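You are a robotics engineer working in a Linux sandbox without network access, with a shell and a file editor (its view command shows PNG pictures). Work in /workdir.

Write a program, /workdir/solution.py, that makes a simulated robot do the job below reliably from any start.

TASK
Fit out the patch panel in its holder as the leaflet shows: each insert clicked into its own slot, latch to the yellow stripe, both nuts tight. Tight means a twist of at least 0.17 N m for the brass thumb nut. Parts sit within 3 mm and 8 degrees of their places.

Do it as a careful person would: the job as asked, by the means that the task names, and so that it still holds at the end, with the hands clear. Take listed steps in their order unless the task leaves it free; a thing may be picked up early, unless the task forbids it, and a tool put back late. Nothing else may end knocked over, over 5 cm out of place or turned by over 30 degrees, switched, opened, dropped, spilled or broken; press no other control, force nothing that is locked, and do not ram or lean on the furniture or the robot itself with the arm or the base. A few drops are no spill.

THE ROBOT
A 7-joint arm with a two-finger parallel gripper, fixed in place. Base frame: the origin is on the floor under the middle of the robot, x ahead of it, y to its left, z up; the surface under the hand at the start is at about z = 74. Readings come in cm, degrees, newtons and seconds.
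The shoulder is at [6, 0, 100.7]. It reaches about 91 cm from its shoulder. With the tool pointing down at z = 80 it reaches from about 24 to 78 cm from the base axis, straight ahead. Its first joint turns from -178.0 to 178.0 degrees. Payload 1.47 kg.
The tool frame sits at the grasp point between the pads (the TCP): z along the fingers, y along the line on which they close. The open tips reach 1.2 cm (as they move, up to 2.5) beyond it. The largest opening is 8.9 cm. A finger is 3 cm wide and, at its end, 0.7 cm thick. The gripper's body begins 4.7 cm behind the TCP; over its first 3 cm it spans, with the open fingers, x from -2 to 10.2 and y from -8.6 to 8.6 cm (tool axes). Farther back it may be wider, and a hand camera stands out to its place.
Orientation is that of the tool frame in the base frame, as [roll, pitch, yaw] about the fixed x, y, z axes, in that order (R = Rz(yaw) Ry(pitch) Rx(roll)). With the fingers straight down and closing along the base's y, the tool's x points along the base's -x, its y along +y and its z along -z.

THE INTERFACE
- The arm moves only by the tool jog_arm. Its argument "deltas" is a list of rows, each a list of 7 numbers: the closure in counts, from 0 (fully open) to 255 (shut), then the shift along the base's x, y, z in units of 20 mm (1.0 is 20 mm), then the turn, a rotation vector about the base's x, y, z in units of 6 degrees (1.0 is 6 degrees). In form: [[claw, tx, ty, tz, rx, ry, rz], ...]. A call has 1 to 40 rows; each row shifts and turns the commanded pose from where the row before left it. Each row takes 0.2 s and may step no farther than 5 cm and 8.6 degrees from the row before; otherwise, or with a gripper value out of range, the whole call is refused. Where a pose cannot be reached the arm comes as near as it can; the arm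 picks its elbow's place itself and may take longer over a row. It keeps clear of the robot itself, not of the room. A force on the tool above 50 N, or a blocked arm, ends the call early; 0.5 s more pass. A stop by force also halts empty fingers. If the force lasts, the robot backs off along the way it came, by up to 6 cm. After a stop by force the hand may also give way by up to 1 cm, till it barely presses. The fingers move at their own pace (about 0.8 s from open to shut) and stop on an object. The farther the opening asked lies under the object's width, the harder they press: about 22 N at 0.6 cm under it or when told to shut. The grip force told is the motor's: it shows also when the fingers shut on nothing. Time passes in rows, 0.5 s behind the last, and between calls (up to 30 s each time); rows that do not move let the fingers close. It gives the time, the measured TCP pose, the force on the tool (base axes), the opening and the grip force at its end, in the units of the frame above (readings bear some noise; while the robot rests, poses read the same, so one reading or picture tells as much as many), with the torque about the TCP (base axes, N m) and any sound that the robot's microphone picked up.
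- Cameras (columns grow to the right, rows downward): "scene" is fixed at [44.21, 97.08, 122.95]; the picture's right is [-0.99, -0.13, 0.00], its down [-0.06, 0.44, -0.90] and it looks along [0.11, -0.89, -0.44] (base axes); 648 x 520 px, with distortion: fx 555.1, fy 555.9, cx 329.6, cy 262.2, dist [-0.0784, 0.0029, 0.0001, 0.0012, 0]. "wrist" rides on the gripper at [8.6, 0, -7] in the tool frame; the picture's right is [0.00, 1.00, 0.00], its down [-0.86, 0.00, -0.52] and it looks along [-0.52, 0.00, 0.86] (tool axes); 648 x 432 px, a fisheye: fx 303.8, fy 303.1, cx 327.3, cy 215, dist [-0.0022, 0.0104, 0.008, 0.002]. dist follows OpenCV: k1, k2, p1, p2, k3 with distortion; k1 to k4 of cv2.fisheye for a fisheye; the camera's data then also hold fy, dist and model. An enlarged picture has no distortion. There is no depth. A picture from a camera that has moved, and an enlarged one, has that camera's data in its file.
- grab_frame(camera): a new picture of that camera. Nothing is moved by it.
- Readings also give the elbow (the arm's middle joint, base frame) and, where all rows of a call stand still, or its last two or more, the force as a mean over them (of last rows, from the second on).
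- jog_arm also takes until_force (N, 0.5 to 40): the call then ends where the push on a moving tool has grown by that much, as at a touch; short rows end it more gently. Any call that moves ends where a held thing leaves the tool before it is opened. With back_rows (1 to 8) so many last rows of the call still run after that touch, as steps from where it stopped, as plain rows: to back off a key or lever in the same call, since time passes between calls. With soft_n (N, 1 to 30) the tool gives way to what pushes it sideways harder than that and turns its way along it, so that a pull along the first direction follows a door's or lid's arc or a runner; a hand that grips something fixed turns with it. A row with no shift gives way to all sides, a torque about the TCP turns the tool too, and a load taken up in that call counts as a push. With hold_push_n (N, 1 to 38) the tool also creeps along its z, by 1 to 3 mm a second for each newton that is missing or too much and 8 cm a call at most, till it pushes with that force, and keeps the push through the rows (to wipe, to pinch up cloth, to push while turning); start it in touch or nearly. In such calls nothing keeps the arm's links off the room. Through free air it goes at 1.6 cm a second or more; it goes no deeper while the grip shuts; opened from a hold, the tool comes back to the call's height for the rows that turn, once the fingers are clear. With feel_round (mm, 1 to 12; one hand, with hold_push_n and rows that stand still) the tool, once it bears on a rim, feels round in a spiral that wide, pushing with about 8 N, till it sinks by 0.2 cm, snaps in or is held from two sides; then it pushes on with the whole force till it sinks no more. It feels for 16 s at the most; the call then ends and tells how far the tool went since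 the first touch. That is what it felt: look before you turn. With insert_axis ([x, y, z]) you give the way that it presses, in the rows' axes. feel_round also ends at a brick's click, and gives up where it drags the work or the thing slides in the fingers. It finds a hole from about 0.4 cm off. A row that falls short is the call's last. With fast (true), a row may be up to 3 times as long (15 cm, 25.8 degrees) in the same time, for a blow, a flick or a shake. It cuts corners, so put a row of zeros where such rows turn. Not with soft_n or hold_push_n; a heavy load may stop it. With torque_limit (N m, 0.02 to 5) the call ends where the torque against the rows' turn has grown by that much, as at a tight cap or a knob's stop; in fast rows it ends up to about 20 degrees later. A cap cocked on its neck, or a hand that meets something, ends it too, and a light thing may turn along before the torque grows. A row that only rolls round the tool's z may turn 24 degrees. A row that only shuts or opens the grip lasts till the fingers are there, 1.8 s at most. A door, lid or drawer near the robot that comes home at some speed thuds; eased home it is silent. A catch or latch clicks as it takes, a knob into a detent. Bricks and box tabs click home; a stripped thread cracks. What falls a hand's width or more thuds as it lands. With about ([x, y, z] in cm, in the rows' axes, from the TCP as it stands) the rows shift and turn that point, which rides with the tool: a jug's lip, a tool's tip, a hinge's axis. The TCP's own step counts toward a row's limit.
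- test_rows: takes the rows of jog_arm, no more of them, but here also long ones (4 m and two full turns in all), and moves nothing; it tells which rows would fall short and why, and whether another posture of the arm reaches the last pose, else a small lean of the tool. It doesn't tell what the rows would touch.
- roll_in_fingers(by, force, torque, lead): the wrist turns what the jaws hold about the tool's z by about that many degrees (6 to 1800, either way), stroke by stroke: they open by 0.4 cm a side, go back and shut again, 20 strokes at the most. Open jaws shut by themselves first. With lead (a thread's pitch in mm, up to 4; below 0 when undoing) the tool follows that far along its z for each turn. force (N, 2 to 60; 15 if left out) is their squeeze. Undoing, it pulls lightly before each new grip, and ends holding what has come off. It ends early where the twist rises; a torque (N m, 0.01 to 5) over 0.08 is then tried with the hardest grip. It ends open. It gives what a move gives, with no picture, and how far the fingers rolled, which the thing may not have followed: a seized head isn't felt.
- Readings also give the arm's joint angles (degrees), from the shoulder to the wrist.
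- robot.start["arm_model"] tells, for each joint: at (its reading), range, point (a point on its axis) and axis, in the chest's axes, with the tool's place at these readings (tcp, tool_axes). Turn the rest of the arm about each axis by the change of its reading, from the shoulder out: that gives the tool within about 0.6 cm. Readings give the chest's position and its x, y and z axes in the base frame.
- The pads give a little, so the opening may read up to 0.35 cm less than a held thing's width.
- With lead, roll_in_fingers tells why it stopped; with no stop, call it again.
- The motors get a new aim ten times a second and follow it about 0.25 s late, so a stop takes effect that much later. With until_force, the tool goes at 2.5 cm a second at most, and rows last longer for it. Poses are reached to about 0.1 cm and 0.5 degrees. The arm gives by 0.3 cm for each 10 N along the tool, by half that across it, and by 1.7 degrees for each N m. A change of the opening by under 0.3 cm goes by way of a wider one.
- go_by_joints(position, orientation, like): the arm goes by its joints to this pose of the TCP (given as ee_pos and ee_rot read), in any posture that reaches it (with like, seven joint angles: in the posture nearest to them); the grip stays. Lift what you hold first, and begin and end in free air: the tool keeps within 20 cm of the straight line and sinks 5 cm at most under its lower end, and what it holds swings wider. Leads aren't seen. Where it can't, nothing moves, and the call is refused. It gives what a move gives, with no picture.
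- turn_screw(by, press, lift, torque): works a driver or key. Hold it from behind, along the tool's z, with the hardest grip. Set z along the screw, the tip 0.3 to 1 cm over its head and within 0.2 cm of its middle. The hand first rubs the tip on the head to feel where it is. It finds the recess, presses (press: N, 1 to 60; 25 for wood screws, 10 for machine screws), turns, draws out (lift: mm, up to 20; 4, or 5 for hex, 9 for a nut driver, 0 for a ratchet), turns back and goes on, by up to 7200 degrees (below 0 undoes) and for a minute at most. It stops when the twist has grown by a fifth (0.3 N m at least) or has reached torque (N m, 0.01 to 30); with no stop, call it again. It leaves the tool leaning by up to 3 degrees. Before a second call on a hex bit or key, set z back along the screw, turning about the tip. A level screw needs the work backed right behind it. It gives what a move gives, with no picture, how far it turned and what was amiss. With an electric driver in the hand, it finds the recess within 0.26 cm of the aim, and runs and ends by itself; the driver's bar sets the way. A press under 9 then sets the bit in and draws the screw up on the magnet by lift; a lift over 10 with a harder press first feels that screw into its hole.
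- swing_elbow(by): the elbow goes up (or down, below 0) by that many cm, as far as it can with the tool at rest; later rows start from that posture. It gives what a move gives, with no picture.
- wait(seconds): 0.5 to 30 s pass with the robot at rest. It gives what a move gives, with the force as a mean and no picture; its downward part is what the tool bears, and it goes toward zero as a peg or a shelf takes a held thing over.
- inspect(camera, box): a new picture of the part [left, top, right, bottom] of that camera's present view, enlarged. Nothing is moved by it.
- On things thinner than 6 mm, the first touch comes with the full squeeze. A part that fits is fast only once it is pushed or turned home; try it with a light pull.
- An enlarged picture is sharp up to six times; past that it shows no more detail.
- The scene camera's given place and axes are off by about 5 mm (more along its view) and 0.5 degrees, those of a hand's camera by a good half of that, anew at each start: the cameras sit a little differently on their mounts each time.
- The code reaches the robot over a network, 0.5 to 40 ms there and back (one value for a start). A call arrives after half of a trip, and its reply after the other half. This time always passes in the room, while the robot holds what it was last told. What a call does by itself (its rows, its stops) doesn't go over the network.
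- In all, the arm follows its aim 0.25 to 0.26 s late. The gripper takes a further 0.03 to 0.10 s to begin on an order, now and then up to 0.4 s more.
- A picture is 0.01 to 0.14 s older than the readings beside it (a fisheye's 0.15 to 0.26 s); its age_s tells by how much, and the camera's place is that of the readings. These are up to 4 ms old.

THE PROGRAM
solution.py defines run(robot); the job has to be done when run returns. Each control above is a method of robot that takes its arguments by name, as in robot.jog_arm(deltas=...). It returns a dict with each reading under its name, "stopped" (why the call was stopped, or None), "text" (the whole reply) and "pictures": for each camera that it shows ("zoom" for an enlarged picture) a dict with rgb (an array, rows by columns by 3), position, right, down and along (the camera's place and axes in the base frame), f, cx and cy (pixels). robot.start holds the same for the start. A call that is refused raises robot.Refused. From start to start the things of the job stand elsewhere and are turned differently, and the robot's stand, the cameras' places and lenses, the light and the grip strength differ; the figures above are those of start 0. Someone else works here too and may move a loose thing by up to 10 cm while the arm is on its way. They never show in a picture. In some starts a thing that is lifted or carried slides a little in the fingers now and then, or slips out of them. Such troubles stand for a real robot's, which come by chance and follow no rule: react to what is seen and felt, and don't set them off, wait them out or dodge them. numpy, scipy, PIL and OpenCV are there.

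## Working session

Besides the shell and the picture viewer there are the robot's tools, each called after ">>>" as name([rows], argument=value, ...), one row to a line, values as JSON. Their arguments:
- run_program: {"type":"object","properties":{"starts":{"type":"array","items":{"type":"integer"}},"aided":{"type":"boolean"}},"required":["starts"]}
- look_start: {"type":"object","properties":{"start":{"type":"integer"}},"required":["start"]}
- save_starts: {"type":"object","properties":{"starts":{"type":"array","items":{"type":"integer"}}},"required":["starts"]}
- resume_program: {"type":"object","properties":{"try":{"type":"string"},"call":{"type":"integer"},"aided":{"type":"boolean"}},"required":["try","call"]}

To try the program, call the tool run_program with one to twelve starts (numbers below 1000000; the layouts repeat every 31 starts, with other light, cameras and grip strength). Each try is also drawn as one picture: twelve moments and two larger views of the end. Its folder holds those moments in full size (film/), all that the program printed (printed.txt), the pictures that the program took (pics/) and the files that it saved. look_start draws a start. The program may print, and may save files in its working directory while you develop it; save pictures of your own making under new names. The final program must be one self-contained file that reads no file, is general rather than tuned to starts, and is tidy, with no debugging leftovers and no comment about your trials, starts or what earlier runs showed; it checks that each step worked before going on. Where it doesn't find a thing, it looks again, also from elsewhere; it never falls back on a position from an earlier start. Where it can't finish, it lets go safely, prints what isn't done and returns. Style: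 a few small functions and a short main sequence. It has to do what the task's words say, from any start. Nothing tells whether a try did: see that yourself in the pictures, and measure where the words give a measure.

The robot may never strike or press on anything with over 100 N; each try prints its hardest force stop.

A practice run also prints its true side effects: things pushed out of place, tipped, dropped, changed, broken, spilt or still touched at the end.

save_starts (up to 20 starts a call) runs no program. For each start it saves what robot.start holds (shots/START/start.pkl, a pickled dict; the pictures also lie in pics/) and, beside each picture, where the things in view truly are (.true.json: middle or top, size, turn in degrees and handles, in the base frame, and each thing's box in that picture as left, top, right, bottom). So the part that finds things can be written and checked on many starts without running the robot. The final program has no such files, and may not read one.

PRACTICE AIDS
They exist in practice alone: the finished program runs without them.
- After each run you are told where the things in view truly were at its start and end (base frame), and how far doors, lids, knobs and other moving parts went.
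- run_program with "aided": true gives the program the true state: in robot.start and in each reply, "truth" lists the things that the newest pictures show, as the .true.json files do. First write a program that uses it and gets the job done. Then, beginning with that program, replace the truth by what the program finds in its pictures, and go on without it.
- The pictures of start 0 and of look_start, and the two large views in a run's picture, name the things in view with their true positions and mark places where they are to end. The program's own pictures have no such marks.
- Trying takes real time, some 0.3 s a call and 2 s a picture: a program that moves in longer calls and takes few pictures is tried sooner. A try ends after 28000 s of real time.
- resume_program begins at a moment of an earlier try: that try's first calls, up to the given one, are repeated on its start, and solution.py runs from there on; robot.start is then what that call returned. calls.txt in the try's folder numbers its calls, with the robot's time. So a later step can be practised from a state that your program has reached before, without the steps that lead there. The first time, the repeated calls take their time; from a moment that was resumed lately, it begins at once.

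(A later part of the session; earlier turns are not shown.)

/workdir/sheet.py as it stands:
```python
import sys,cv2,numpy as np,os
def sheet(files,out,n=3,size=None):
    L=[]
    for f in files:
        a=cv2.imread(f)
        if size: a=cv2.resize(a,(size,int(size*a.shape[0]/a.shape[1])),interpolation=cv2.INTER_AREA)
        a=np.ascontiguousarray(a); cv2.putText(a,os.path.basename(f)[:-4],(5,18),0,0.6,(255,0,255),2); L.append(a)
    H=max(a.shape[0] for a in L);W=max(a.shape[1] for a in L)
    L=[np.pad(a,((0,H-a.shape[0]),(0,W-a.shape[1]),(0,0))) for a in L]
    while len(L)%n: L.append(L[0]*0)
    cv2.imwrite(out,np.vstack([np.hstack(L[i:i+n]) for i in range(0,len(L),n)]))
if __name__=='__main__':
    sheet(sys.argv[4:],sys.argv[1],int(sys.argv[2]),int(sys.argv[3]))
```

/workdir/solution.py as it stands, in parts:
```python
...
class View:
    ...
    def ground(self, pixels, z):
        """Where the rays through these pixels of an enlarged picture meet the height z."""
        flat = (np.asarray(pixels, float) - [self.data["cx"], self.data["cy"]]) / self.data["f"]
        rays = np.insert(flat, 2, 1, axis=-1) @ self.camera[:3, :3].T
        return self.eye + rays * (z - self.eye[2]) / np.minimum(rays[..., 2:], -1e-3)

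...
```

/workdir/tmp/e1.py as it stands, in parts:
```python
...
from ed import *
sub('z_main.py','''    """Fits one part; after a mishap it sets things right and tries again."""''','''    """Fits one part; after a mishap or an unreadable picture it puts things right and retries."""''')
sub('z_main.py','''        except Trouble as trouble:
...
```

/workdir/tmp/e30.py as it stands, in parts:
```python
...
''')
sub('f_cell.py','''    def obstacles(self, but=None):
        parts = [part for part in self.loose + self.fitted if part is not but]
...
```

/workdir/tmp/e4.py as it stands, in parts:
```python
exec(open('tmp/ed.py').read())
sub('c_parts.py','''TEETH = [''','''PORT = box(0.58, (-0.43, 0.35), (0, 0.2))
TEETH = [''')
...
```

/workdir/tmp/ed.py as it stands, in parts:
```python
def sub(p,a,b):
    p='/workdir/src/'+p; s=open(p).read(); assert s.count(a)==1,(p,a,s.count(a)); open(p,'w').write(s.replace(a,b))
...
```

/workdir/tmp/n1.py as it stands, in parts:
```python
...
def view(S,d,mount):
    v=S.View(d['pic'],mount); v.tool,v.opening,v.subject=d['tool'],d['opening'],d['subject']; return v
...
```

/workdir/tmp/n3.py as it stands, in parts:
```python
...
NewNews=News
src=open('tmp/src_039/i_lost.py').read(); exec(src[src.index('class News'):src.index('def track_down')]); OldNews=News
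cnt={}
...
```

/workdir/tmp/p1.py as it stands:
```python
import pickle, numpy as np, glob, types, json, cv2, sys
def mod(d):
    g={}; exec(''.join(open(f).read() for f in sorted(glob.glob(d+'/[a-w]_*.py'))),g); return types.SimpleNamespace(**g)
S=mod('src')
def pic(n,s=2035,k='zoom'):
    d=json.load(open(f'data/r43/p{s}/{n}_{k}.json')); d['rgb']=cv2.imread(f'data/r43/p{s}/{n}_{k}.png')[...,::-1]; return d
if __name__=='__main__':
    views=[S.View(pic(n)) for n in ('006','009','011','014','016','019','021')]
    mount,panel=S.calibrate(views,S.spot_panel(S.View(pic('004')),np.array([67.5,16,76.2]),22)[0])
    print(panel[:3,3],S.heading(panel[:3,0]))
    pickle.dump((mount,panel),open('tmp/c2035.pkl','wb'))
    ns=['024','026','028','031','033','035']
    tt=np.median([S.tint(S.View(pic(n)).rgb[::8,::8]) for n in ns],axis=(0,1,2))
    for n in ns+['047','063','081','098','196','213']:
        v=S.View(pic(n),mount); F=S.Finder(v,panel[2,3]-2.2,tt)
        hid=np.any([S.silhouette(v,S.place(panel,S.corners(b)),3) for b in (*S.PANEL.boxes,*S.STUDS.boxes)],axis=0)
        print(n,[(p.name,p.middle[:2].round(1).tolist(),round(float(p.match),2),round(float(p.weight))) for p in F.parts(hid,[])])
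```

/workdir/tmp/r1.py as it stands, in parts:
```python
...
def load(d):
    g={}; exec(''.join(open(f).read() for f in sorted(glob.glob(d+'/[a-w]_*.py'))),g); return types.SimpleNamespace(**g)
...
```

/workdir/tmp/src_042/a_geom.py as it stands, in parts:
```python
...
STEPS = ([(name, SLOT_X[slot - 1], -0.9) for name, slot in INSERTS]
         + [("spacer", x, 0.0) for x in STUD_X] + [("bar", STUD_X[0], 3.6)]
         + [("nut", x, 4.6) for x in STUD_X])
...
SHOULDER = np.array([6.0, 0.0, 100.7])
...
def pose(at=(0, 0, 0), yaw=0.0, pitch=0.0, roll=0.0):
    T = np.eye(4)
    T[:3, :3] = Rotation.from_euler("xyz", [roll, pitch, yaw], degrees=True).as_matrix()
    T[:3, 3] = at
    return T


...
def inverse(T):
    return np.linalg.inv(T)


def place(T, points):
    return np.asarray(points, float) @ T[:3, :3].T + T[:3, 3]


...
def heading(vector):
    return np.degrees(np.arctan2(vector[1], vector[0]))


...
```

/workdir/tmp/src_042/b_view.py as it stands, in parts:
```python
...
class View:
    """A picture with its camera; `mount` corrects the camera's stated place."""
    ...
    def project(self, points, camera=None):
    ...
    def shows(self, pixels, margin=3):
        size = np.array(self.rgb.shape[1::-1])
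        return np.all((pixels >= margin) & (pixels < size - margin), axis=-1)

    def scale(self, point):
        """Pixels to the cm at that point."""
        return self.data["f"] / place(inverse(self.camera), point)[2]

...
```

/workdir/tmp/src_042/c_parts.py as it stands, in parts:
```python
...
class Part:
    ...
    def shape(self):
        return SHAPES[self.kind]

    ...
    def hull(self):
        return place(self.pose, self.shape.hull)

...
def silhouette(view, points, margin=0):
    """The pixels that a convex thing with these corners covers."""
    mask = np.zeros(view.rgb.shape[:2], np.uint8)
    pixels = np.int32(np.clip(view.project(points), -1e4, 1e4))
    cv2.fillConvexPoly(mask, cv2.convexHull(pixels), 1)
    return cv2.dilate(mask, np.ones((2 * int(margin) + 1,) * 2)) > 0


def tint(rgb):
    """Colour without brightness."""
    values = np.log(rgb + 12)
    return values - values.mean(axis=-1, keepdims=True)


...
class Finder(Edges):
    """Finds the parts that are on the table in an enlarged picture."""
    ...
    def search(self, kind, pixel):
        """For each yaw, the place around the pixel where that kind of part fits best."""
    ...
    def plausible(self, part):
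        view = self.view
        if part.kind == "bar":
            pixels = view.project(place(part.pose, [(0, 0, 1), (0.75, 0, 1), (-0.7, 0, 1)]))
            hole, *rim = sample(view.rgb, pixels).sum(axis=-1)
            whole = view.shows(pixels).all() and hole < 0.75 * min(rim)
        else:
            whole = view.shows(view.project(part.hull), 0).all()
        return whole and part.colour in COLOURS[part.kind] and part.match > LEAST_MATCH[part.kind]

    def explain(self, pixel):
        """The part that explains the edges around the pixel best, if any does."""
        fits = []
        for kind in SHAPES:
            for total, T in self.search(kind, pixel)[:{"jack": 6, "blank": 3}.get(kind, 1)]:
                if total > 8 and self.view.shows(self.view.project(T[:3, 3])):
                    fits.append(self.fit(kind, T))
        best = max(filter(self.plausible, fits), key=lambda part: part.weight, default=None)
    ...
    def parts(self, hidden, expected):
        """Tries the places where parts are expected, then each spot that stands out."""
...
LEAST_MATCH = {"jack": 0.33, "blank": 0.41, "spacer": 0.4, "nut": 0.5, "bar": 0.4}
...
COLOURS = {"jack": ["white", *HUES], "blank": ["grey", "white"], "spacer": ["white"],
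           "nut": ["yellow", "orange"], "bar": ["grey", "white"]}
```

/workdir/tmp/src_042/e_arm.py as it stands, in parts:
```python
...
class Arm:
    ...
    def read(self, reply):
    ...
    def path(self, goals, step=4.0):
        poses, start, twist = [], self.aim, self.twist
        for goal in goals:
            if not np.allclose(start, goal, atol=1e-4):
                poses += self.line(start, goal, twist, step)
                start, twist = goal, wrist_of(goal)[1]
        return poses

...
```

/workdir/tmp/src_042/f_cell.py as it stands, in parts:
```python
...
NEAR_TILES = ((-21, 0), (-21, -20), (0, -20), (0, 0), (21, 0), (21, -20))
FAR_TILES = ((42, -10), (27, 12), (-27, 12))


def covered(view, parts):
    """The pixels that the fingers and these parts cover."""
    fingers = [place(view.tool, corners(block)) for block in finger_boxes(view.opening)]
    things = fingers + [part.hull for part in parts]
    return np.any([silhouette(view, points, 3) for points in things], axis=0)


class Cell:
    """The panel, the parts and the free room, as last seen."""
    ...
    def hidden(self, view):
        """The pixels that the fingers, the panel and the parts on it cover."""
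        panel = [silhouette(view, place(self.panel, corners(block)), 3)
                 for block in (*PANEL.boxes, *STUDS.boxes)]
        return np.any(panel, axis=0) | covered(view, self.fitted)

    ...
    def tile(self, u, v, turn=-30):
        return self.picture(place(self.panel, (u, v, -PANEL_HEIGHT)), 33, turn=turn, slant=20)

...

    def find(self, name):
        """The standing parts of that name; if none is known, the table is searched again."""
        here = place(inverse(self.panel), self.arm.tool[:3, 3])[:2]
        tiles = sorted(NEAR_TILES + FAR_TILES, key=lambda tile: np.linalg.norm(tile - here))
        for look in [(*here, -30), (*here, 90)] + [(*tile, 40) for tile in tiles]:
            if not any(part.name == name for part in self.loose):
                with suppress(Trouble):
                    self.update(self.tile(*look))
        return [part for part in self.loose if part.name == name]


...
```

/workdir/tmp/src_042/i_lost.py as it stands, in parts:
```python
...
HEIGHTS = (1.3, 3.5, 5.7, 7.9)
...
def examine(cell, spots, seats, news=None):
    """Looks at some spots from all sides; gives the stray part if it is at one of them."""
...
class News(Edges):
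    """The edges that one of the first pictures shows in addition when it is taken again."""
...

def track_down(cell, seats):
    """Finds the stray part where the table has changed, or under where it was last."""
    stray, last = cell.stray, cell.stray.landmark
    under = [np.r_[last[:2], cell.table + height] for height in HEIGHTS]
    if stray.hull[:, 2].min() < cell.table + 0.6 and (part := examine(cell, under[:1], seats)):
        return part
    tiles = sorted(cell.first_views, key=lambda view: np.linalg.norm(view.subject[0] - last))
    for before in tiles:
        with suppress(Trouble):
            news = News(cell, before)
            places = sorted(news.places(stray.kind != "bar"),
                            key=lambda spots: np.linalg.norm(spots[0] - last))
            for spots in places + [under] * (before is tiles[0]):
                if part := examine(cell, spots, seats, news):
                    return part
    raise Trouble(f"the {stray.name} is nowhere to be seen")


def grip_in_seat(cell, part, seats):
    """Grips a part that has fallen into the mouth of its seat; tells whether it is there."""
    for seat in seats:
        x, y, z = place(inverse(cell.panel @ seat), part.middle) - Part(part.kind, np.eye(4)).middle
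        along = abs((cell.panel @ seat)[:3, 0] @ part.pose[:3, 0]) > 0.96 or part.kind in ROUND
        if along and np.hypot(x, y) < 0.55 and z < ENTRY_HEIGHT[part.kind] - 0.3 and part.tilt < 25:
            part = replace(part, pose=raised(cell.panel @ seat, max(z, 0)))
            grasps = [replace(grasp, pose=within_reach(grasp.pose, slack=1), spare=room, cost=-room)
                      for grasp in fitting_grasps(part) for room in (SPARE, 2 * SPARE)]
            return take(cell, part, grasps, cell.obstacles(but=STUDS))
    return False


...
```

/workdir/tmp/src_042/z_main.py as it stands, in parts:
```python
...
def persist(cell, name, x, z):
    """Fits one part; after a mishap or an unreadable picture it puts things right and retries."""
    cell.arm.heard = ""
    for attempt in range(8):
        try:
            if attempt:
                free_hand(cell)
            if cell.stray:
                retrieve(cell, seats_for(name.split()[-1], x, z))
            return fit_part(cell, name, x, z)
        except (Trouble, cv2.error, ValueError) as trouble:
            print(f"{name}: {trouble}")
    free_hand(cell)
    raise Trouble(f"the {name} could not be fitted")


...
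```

View /workdir/tmp/s.png

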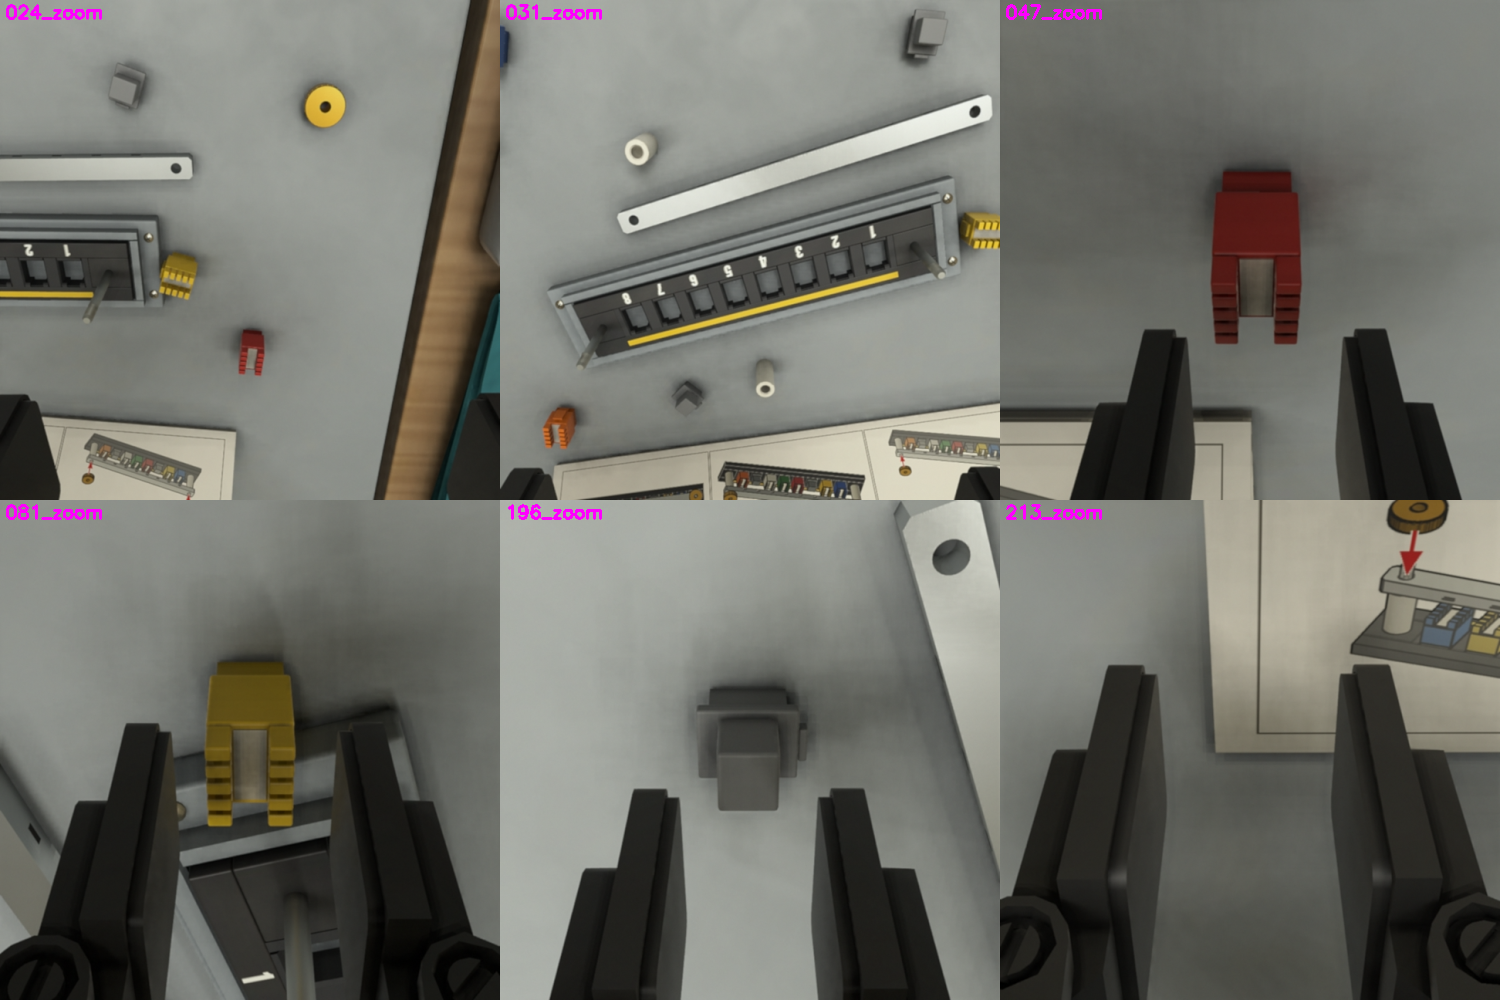

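```bash
cd /workdir; ls runs/043_start2040/film | tr '\n' ' '; python - <<'E'
import json,glob,os,numpy as np
fs=sorted(glob.glob('data/r43/p2040/*_zoom.json'),key=lambda f:int(os.path.basename(f).split('_')[0]))
out=[]
for f in fs[:190]:
    d=json.load(open(f)); p=np.array(d['position']); a=np.array(d['along'])
    g=p+a*(74-p[2])/a[2]
    if p[2]>101: print(os.path.basename(f)[:4],g[:2].round(0),end=' | ')
print(len(fs))
E
P=data/r43/p2040; python sheet.py tmp/s.png 3 600 $P/000_scene.png $P/000_wrist.png $(ls runs/043_start2040/film/* | tail -2) $(ls $P/02[5-9]_zoom.png | head -2); sed -n 1,45p src/a_geom.py
```

```text
00_0s.png 01_36s.png 02_78s.png 03_116s.png 04_168s.png 05_247s.png 06_314s.png 07_435s.png 08_609s.png 09_797s.png 10_890s.png 11_1002s.png 004_ [72. 25.] | 006_ [77. 20.] | 021_ [80. 14.] | 024_ [70. 37.] | 026_ [61. 38.] | 028_ [61. 15.] | 031_ [81. 14.] | 033_ [ 80. -10.] | 035_ [ 59. -10.] | 038_ [ 67. -33.] | 040_ [ 92. -17.] | 043_ [96. 43.] | 396_ [81. 14.] | 409_ [ 80. -10.] | 412_ [61. 14.] | 415_ [ 60. -11.] | 418_ [ 92. -17.] | 422_ [71. 36.] | 425_ [ 67. -33.] | 428_ [61. 37.] | 431_ [95. 43.] | 434_ [81. 13.] | 447_ [ 80. -11.] | 450_ [61. 14.] | 453_ [ 60. -11.] | 456_ [ 92. -17.] | 459_ [71. 36.] | 463_ [ 67. -33.] | 466_ [61. 37.] | 470_ [95. 43.] | 473_ [81. 14.] | 486_ [ 80. -10.] | 489_ [61. 15.] | 492_ [ 59. -10.] | 495_ [ 92. -17.] | 498_ [70. 37.] | 501_ [ 67. -33.] | 504_ [61. 38.] | 507_ [96. 43.] | 511_ [81. 14.] | 523_ [ 80. -10.] | 526_ [61. 14.] | 529_ [ 59. -10.] | 532_ [ 92. -17.] | 536_ [70. 37.] | 539_ [ 68. -33.] | 542_ [61. 37.] | 545_ [95. 42.] | 548_ [81. 13.] | 561_ [ 80. -10.] | 564_ [61. 14.] | 567_ [ 60. -11.] | 570_ [ 93. -17.] | 573_ [71. 36.] | 576_ [ 68. -34.] | 580_ [61. 38.] | 583_ [95. 43.] | 586_ [81.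 14.] | 599_ [ 80. -10.] | 602_ [60. 15.] | 605_ [ 59. -10.] | 608_ [ 92. -17.] | 611_ [70. 36.] | 614_ [ 67. -32.] | 617_ [61. 38.] | 621_ [95. 43.] | 624_ [81. 14.] | 636_ [ 80. -10.] | 639_ [61. 15.] | 642_ [ 60. -10.] | 645_ [ 92. -17.] | 648_ [71. 37.] | 652_ [ 68. -33.] | 655_ [61. 38.] | 658_ [95. 43.] | 137
"""Fits out the keystone patch panel as its leaflet shows.

The hand camera finds the panel and is calibrated on the panel's print. Parts are found by
fitting edge models to enlarged pictures. Each part is looked at again before it is gripped,
and the panel again before the part goes in. A part that slips is searched for, stood up and
fitted anew. Lengths are in cm, angles in degrees.
"""
from contextlib import suppress
from dataclasses import dataclass, replace
from functools import lru_cache
from itertools import combinations, product

import cv2
import numpy as np
from scipy import ndimage
from scipy.optimize import least_squares
from scipy.spatial.transform import Rotation

# The panel's frame lies in the middle of its top: x from slot 1 to slot 8, y to the stripe.
SLOT_X = 2.5 * np.arange(8) - 8.75
STUD_X = (-11.3, 11.3)
STUD_HEIGHT = 5.8
PANEL_HEIGHT = 2.2
STRIPE_END, STRIPE_NEAR, STRIPE_FAR = 10.0, 1.5, 1.9
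# Each printed digit: its centroid from its slot's middle, and its area.
DIGITS = np.array([[0.034, -1.664, 0.19], [0.006, -1.676, 0.28], [0.006, -1.679, 0.26],
                   [0.021, -1.671, 0.27], [-0.002, -1.668, 0.29], [-0.008, -1.672, 0.32],
                   [-0.013, -1.607, 0.21], [-0.008, -1.661, 0.32]])
TABLE_ABOUT = 74.0

# The leaflet: each part in its turn, and where it sits on the panel (x, z).
INSERTS = (("red jack", 4), ("yellow jack", 2), ("blue jack", 1), ("orange jack", 8),
           ("white jack", 6), ("green jack", 5), ("blank", 3), ("blank", 7))
STEPS = ([(name, SLOT_X[slot - 1], -0.9) for name, slot in INSERTS]
         + [("spacer", x, 0.0) for x in STUD_X] + [("bar", STUD_X[0], 3.6)]
         + [("nut", x, 4.6) for x in STUD_X])

# The robot.
SHOULDER = np.array([6.0, 0.0, 100.7])
ARM_LENGTH, WRIST_OFFSET, TOOL_LENGTH = 63.9, 7.6, 24.7
CAMERA = np.array([8.6, 0, -7.0])
TIP = 2.53
SHUT = 255
```

View /workdir/tmp/s.png

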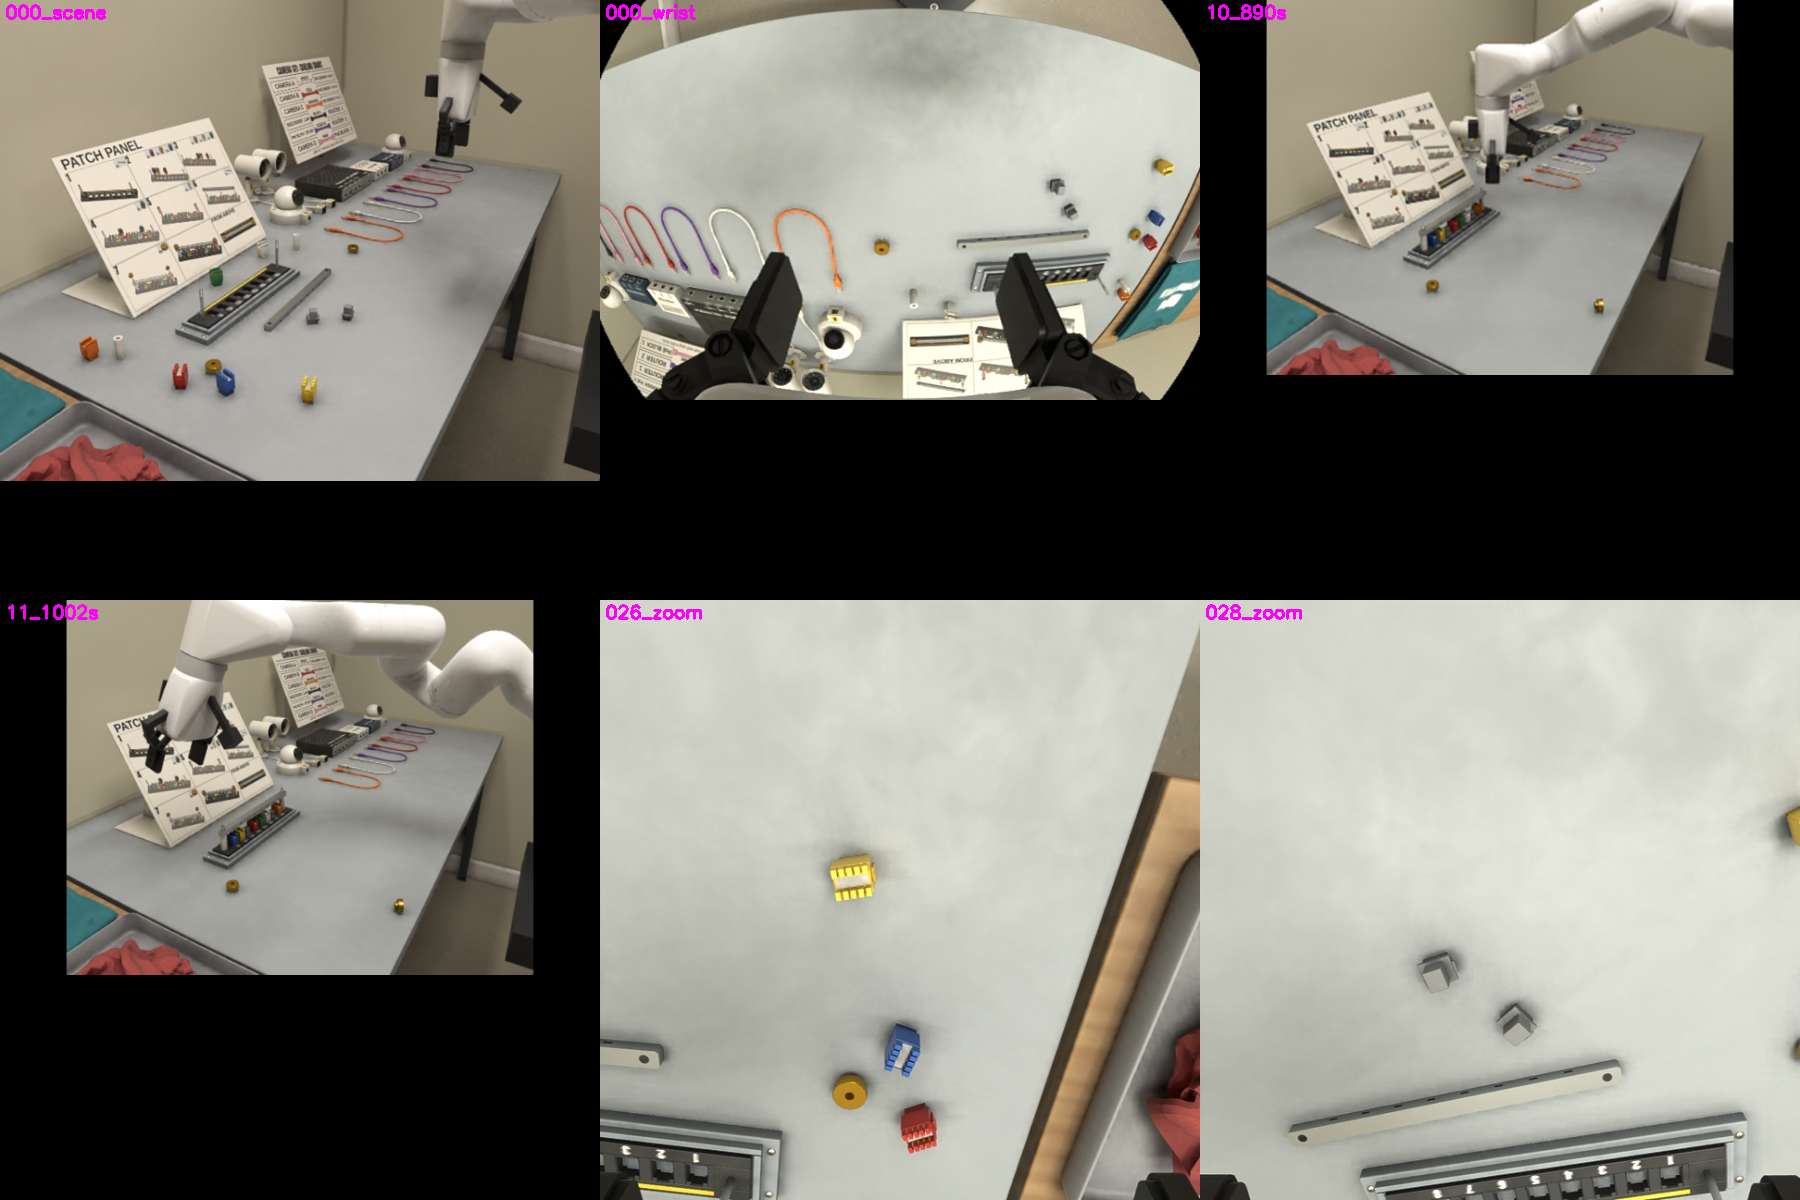

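```bash
cd /workdir; cat > tmp/p2.py <<'E'
exec(open('tmp/p1.py').read().split("if __name__")[0])
import random
def feats(v,part,tt):
    t=S.tint(cv2.GaussianBlur(v.rgb,(0,0),2))-tt; sc=v.scale(part.middle)
    m=S.silhouette(v,part.hull); ring=S.silhouette(v,part.hull,1.5*sc)&~S.silhouette(v,part.hull,0.6*sc)
    bare=np.linalg.norm(t,axis=-1)<0.04
    L=v.rgb.mean(-1); ref=np.median(L[bare]) if bare.any() else np.nan
    w=(t[...,0]-t[...,2])[m]
    return np.percentile(w,70), np.median(L[m])/ref, np.percentile(L[m],30)/np.percentile(L[ring],75), np.median(L[m])/np.percentile(L[ring],75)
fs=sorted(glob.glob('data/r*/*look.pkl')); random.seed(1); random.shuffle(fs); R=[]
print(len(fs))
for f in fs[:1100]:
    d=pickle.load(open(f,'rb'))
    if d['tint'] is None: continue
    v=S.View(d['pic'],d['mount'])
    for t in d['truth']:
        if 'blank' in t['name'] and 'centre' in t and abs(t['centre'][2]-75.25)<0.1 and not t.get('tilt',0)>5:
            p=S.Part('blank',S.pose((*t['centre'][:2],74),t.get('yaw',0)))
            if v.shows(v.project(p.hull)).all() and any(k=='blank' and np.linalg.norm(T[:2,3]-p.pose[:2,3])<.5 for k,T,c in d['loose']): R.append(feats(v,p,d['tint']))
R=np.array(R); print(len(R)); print(np.nanpercentile(R,[0,1,50,95,99,100],axis=0).round(3))
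mount,panel=pickle.load(open('tmp/c2035.pkl','rb'))
tt=np.median([S.tint(S.View(pic(n)).rgb[::8,::8]) for n in ['024','026','028','031','033','035']],axis=(0,1,2))
v=S.View(pic('047'),mount); F=S.Finder(v,74,tt); ph=[p for p in F.parts(np.zeros(v.rgb.shape[:2],bool),[]) if p.kind=='blank'][0]
print(ph.colour,np.round(feats(v,ph,tt),3))
v=S.View(pic('213'),mount); F=S.Finder(v,74,tt); r=F.parts(np.zeros(v.rgb.shape[:2],bool),[ph])
for p in r: print(p.name,p.middle,p.match,p.colour,np.round(feats(v,p,tt),3))
E
OMP_NUM_THREADS=1 timeout 200 python tmp/p2.py; grep -n "class Trouble" -A3 src/*.py
```

```text
1740
239
[[0.004 0.168 0.167 0.196]
 [0.007 0.239 0.198 0.223]
 [0.024 0.557 0.448 0.561]
 [0.068 0.789 0.591 0.751]
 [0.082 0.846 0.657 0.799]
 [0.097 0.904 0.692 0.843]]
white [0.108 1.33  0.916 1.241]
blank [84.4794144  33.90590142 75.25      ] 0.4550280039479795 white [0.135 1.343 0.768 0.854]
src/a_geom.py:46:class Trouble(Exception):
src/a_geom.py-47-    """A step did not work."""
src/a_geom.py-48-
src/a_geom.py-49-
```

```bash
cd /workdir; cp -r src tmp/src_043; python - <<'E'
import sys; sys.path.insert(0,'tmp')
from ed import sub
sub('a_geom.py','''    """A step did not work."""
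''','''    """A step did not work."""


class Gone(Trouble):
    """A part was searched for in vain."""
''')
sub('c_parts.py','''        else:
            whole = view.shows(view.project(part.hull), 0).all()
        return whole and part.colour in COLOURS[part.kind] and part.match > LEAST_MATCH[part.kind]
''','''        else:
            whole = view.shows(view.project(part.hull), 0).all()
        return (whole and part.colour in COLOURS[part.kind] and part.match > LEAST_MATCH[part.kind]
                and not (part.kind == "blank" and self.pale(part)))

    def pale(self, part):
        """Whether the picture is lighter than the bare table where that part would be."""
        inside, table = self.view.rgb[silhouette(self.view, part.hull)], self.view.rgb[self.bare]
        return len(table) > len(inside) and np.median(inside) > 1.1 * np.median(table)
''')
sub('f_cell.py','''FAR_TILES = ((42, -10), (27, 12), (-27, 12))
''','''FAR_TILES = ((42, -10), (27, 12), (-27, 12))
EDGE_TILES = ((0, 32), (-24, 32), (24, 32), (-48, 32), (48, 32))  # counted from the shoulder
''')
sub('f_cell.py','''    def find(self, name):
''','''    def lacks(self, name):
        """Whether fewer parts of that name are known than the job needs."""
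        known = [part.name for part in self.loose + self.fitted]
        return known.count(name) < [step[0] for step in STEPS].count(name)

    def find(self, name):
''')
s=open('src/i_lost.py').read()
old=s[s.index('def track_down'):s.index('def grip_in_seat')]
sub('i_lost.py',old,'''def lone_spots(cell, view):
    """The spots at which something small and unknown lies with bare table all round it."""
    finder = Finder(view, cell.table, cell.table_tint)
    odd = cv2.morphologyEx(np.uint8(~finder.bare), cv2.MORPH_OPEN, np.ones((7, 7)))
    known = cell.hidden(view) | covered(view, cell.loose)
    known[[0, -1]] = known[:, [0, -1]] = True
    near = cv2.distanceTransform(1 - odd, cv2.DIST_L2, 5) < finder.scale
    _, labels, stats, pixels = cv2.connectedComponentsWithStats(np.uint8(near))
    return [view.ground(pixels[label], cell.table + HEIGHTS[0])
            for label, size in enumerate(stats[:, 2:4].max(axis=1) / finder.scale - 2)
            if 1.4 < size < 5.5 and not known[labels == label].any()]


def likely_places(cell):
    """Where the stray part may be: where it was last, where the table has changed, farther out."""
    stray, last = cell.stray, cell.stray.landmark
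    under = [np.r_[last[:2], cell.table + height] for height in HEIGHTS]
    if stray.hull[:, 2].min() < cell.table + 0.6:
        yield under[:1], None
        if not cell.lacks(stray.name):
            return
    tiles = sorted(cell.first_views, key=lambda view: np.linalg.norm(view.subject[0] - last))
    for before in tiles:
        with suppress(Trouble):
            news = News(cell, before)
            places = sorted(news.places(stray.kind != "bar"),
                            key=lambda spots: np.linalg.norm(spots[0] - last))
            yield from ((spots, news) for spots in places + [under] * (before is tiles[0]))
    for u, v in place(inverse(cell.panel), SHOULDER)[:2] + EDGE_TILES:
        with suppress(Trouble):
            yield from (([spot], None) for spot in lone_spots(cell, cell.tile(u, v)))


def track_down(cell, seats):
    """Finds the stray part, or else gives it up."""
    for spots, news in likely_places(cell):
        if part := examine(cell, spots, seats, news):
            return part
    name, cell.stray = cell.stray.name, None
    raise Gone(f"the {name} is nowhere to be seen")


''')
sub('z_main.py','''    cell.arm.heard = ""
    for attempt in range(8):
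        try:
            if attempt:
''','''    cell.arm.heard, mishaps = "", []
    while len(mishaps) < 8 and mishaps.count(Gone) < 3:
        try:
            if mishaps:
''')
sub('z_main.py','''            print(f"{name}: {trouble}")
''','''            print(f"{name}: {trouble}")
            mishaps.append(type(trouble))
''')
E
./build.sh final; awk 'length>100' solution.py
cat > tmp/p3.py <<'E'
exec(open('tmp/p1.py').read().split("if __name__")[0])
import random,re,collections
fs=sorted(glob.glob('data/r*/*look.pkl')); random.seed(2); random.shuffle(fs)
print('layouts',sorted({int(re.search(r'/s(\d+)_',f).group(1))%31 for f in fs}))
hit=collections.Counter(); tot=collections.Counter(); false=0; n=0; yaws=set()
for f in fs[:900]:
    d=pickle.load(open(f,'rb'))
    if d['tint'] is None or d.get('subject',(0,0))[1]!=33: continue
    yaws.add((round(d['panel'][0,3]),round(d['panel'][1,3]),round(S.heading(d['panel'][:3,0]))))
    v=S.View(d['pic'],d['mount']); v.tool,v.opening=d['tool'],d['opening']
    c=S.Cell(None,d['panel']); c.table_tint=d['tint']; n+=1
    sp=S.lone_spots(c,v); T=[t for t in d['truth'] if 'centre' in t]
    false+=sum(all(np.linalg.norm(s-t['centre'])>2.2 for t in T if re.search('nut|spacer|jack|blank',t['name'])) for s in sp) if T else 0
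    for t in T:
        k=re.search('nut|spacer|jack|blank',t['name']); at=np.array(t['centre'])
        if k and v.shows(v.project(at),60) and all(o is t or np.linalg.norm(at-o['centre'])>7 for o in T) and S.place(S.inverse(d['panel']),at)[1]<-14:
            tot[k[0]]+=1; hit[k[0]]+=any(np.linalg.norm((s-at)[:2])<1.3 for s in sp)
print(n,'tiles; false',false,hit,tot,sorted(yaws))
mount,panel=pickle.load(open('tmp/c2035.pkl','rb'))
tt=np.median([S.tint(S.View(pic(n)).rgb[::8,::8]) for n in ['024','026','028','031','033','035']],axis=(0,1,2))
for n in ('047','196','031'):
    v=S.View(pic(n),mount); print([p.name for p in S.Finder(v,74,tt).parts(np.zeros(v.rgb.shape[:2],bool),[])])
E
OMP_NUM_THREADS=1 timeout 250 python tmp/p3.py
```

```text
1748 solution.py
layouts [0, 1, 2, 3, 4, 5, 6, 7, 8, 9, 10, 11, 12, 13, 14, 15, 16, 17, 18, 19, 20, 21, 22, 23, 24, 25, 26, 27, 28, 30]
186 tiles; false 4 Counter({'jack': 25, 'spacer': 5, 'nut': 5, 'blank': 0}) Counter({'jack': 25, 'blank': 6, 'nut': 6, 'spacer': 5}) [(19, 68, 0), (62, 11, -90), (62, 16, -90), (62, 21, -90), (62, 26, -90), (62, 31, -90), (63, 11, -90), (63, 16, -90), (63, 21, -90), (63, 26, -90), (66, -29, -135), (67, 1, -90), (67, 11, -90), (67, 21, -90), (68, 1, -90), (68, 11, -90), (68, 16, -90), (68, 21, -90), (72, 11, -90), (72, 16, -90), (73, 11, -90)]
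['red jack', 'bar']
['blank', 'bar']
['orange jack', 'blank', 'blank', 'blank', 'blank']
```

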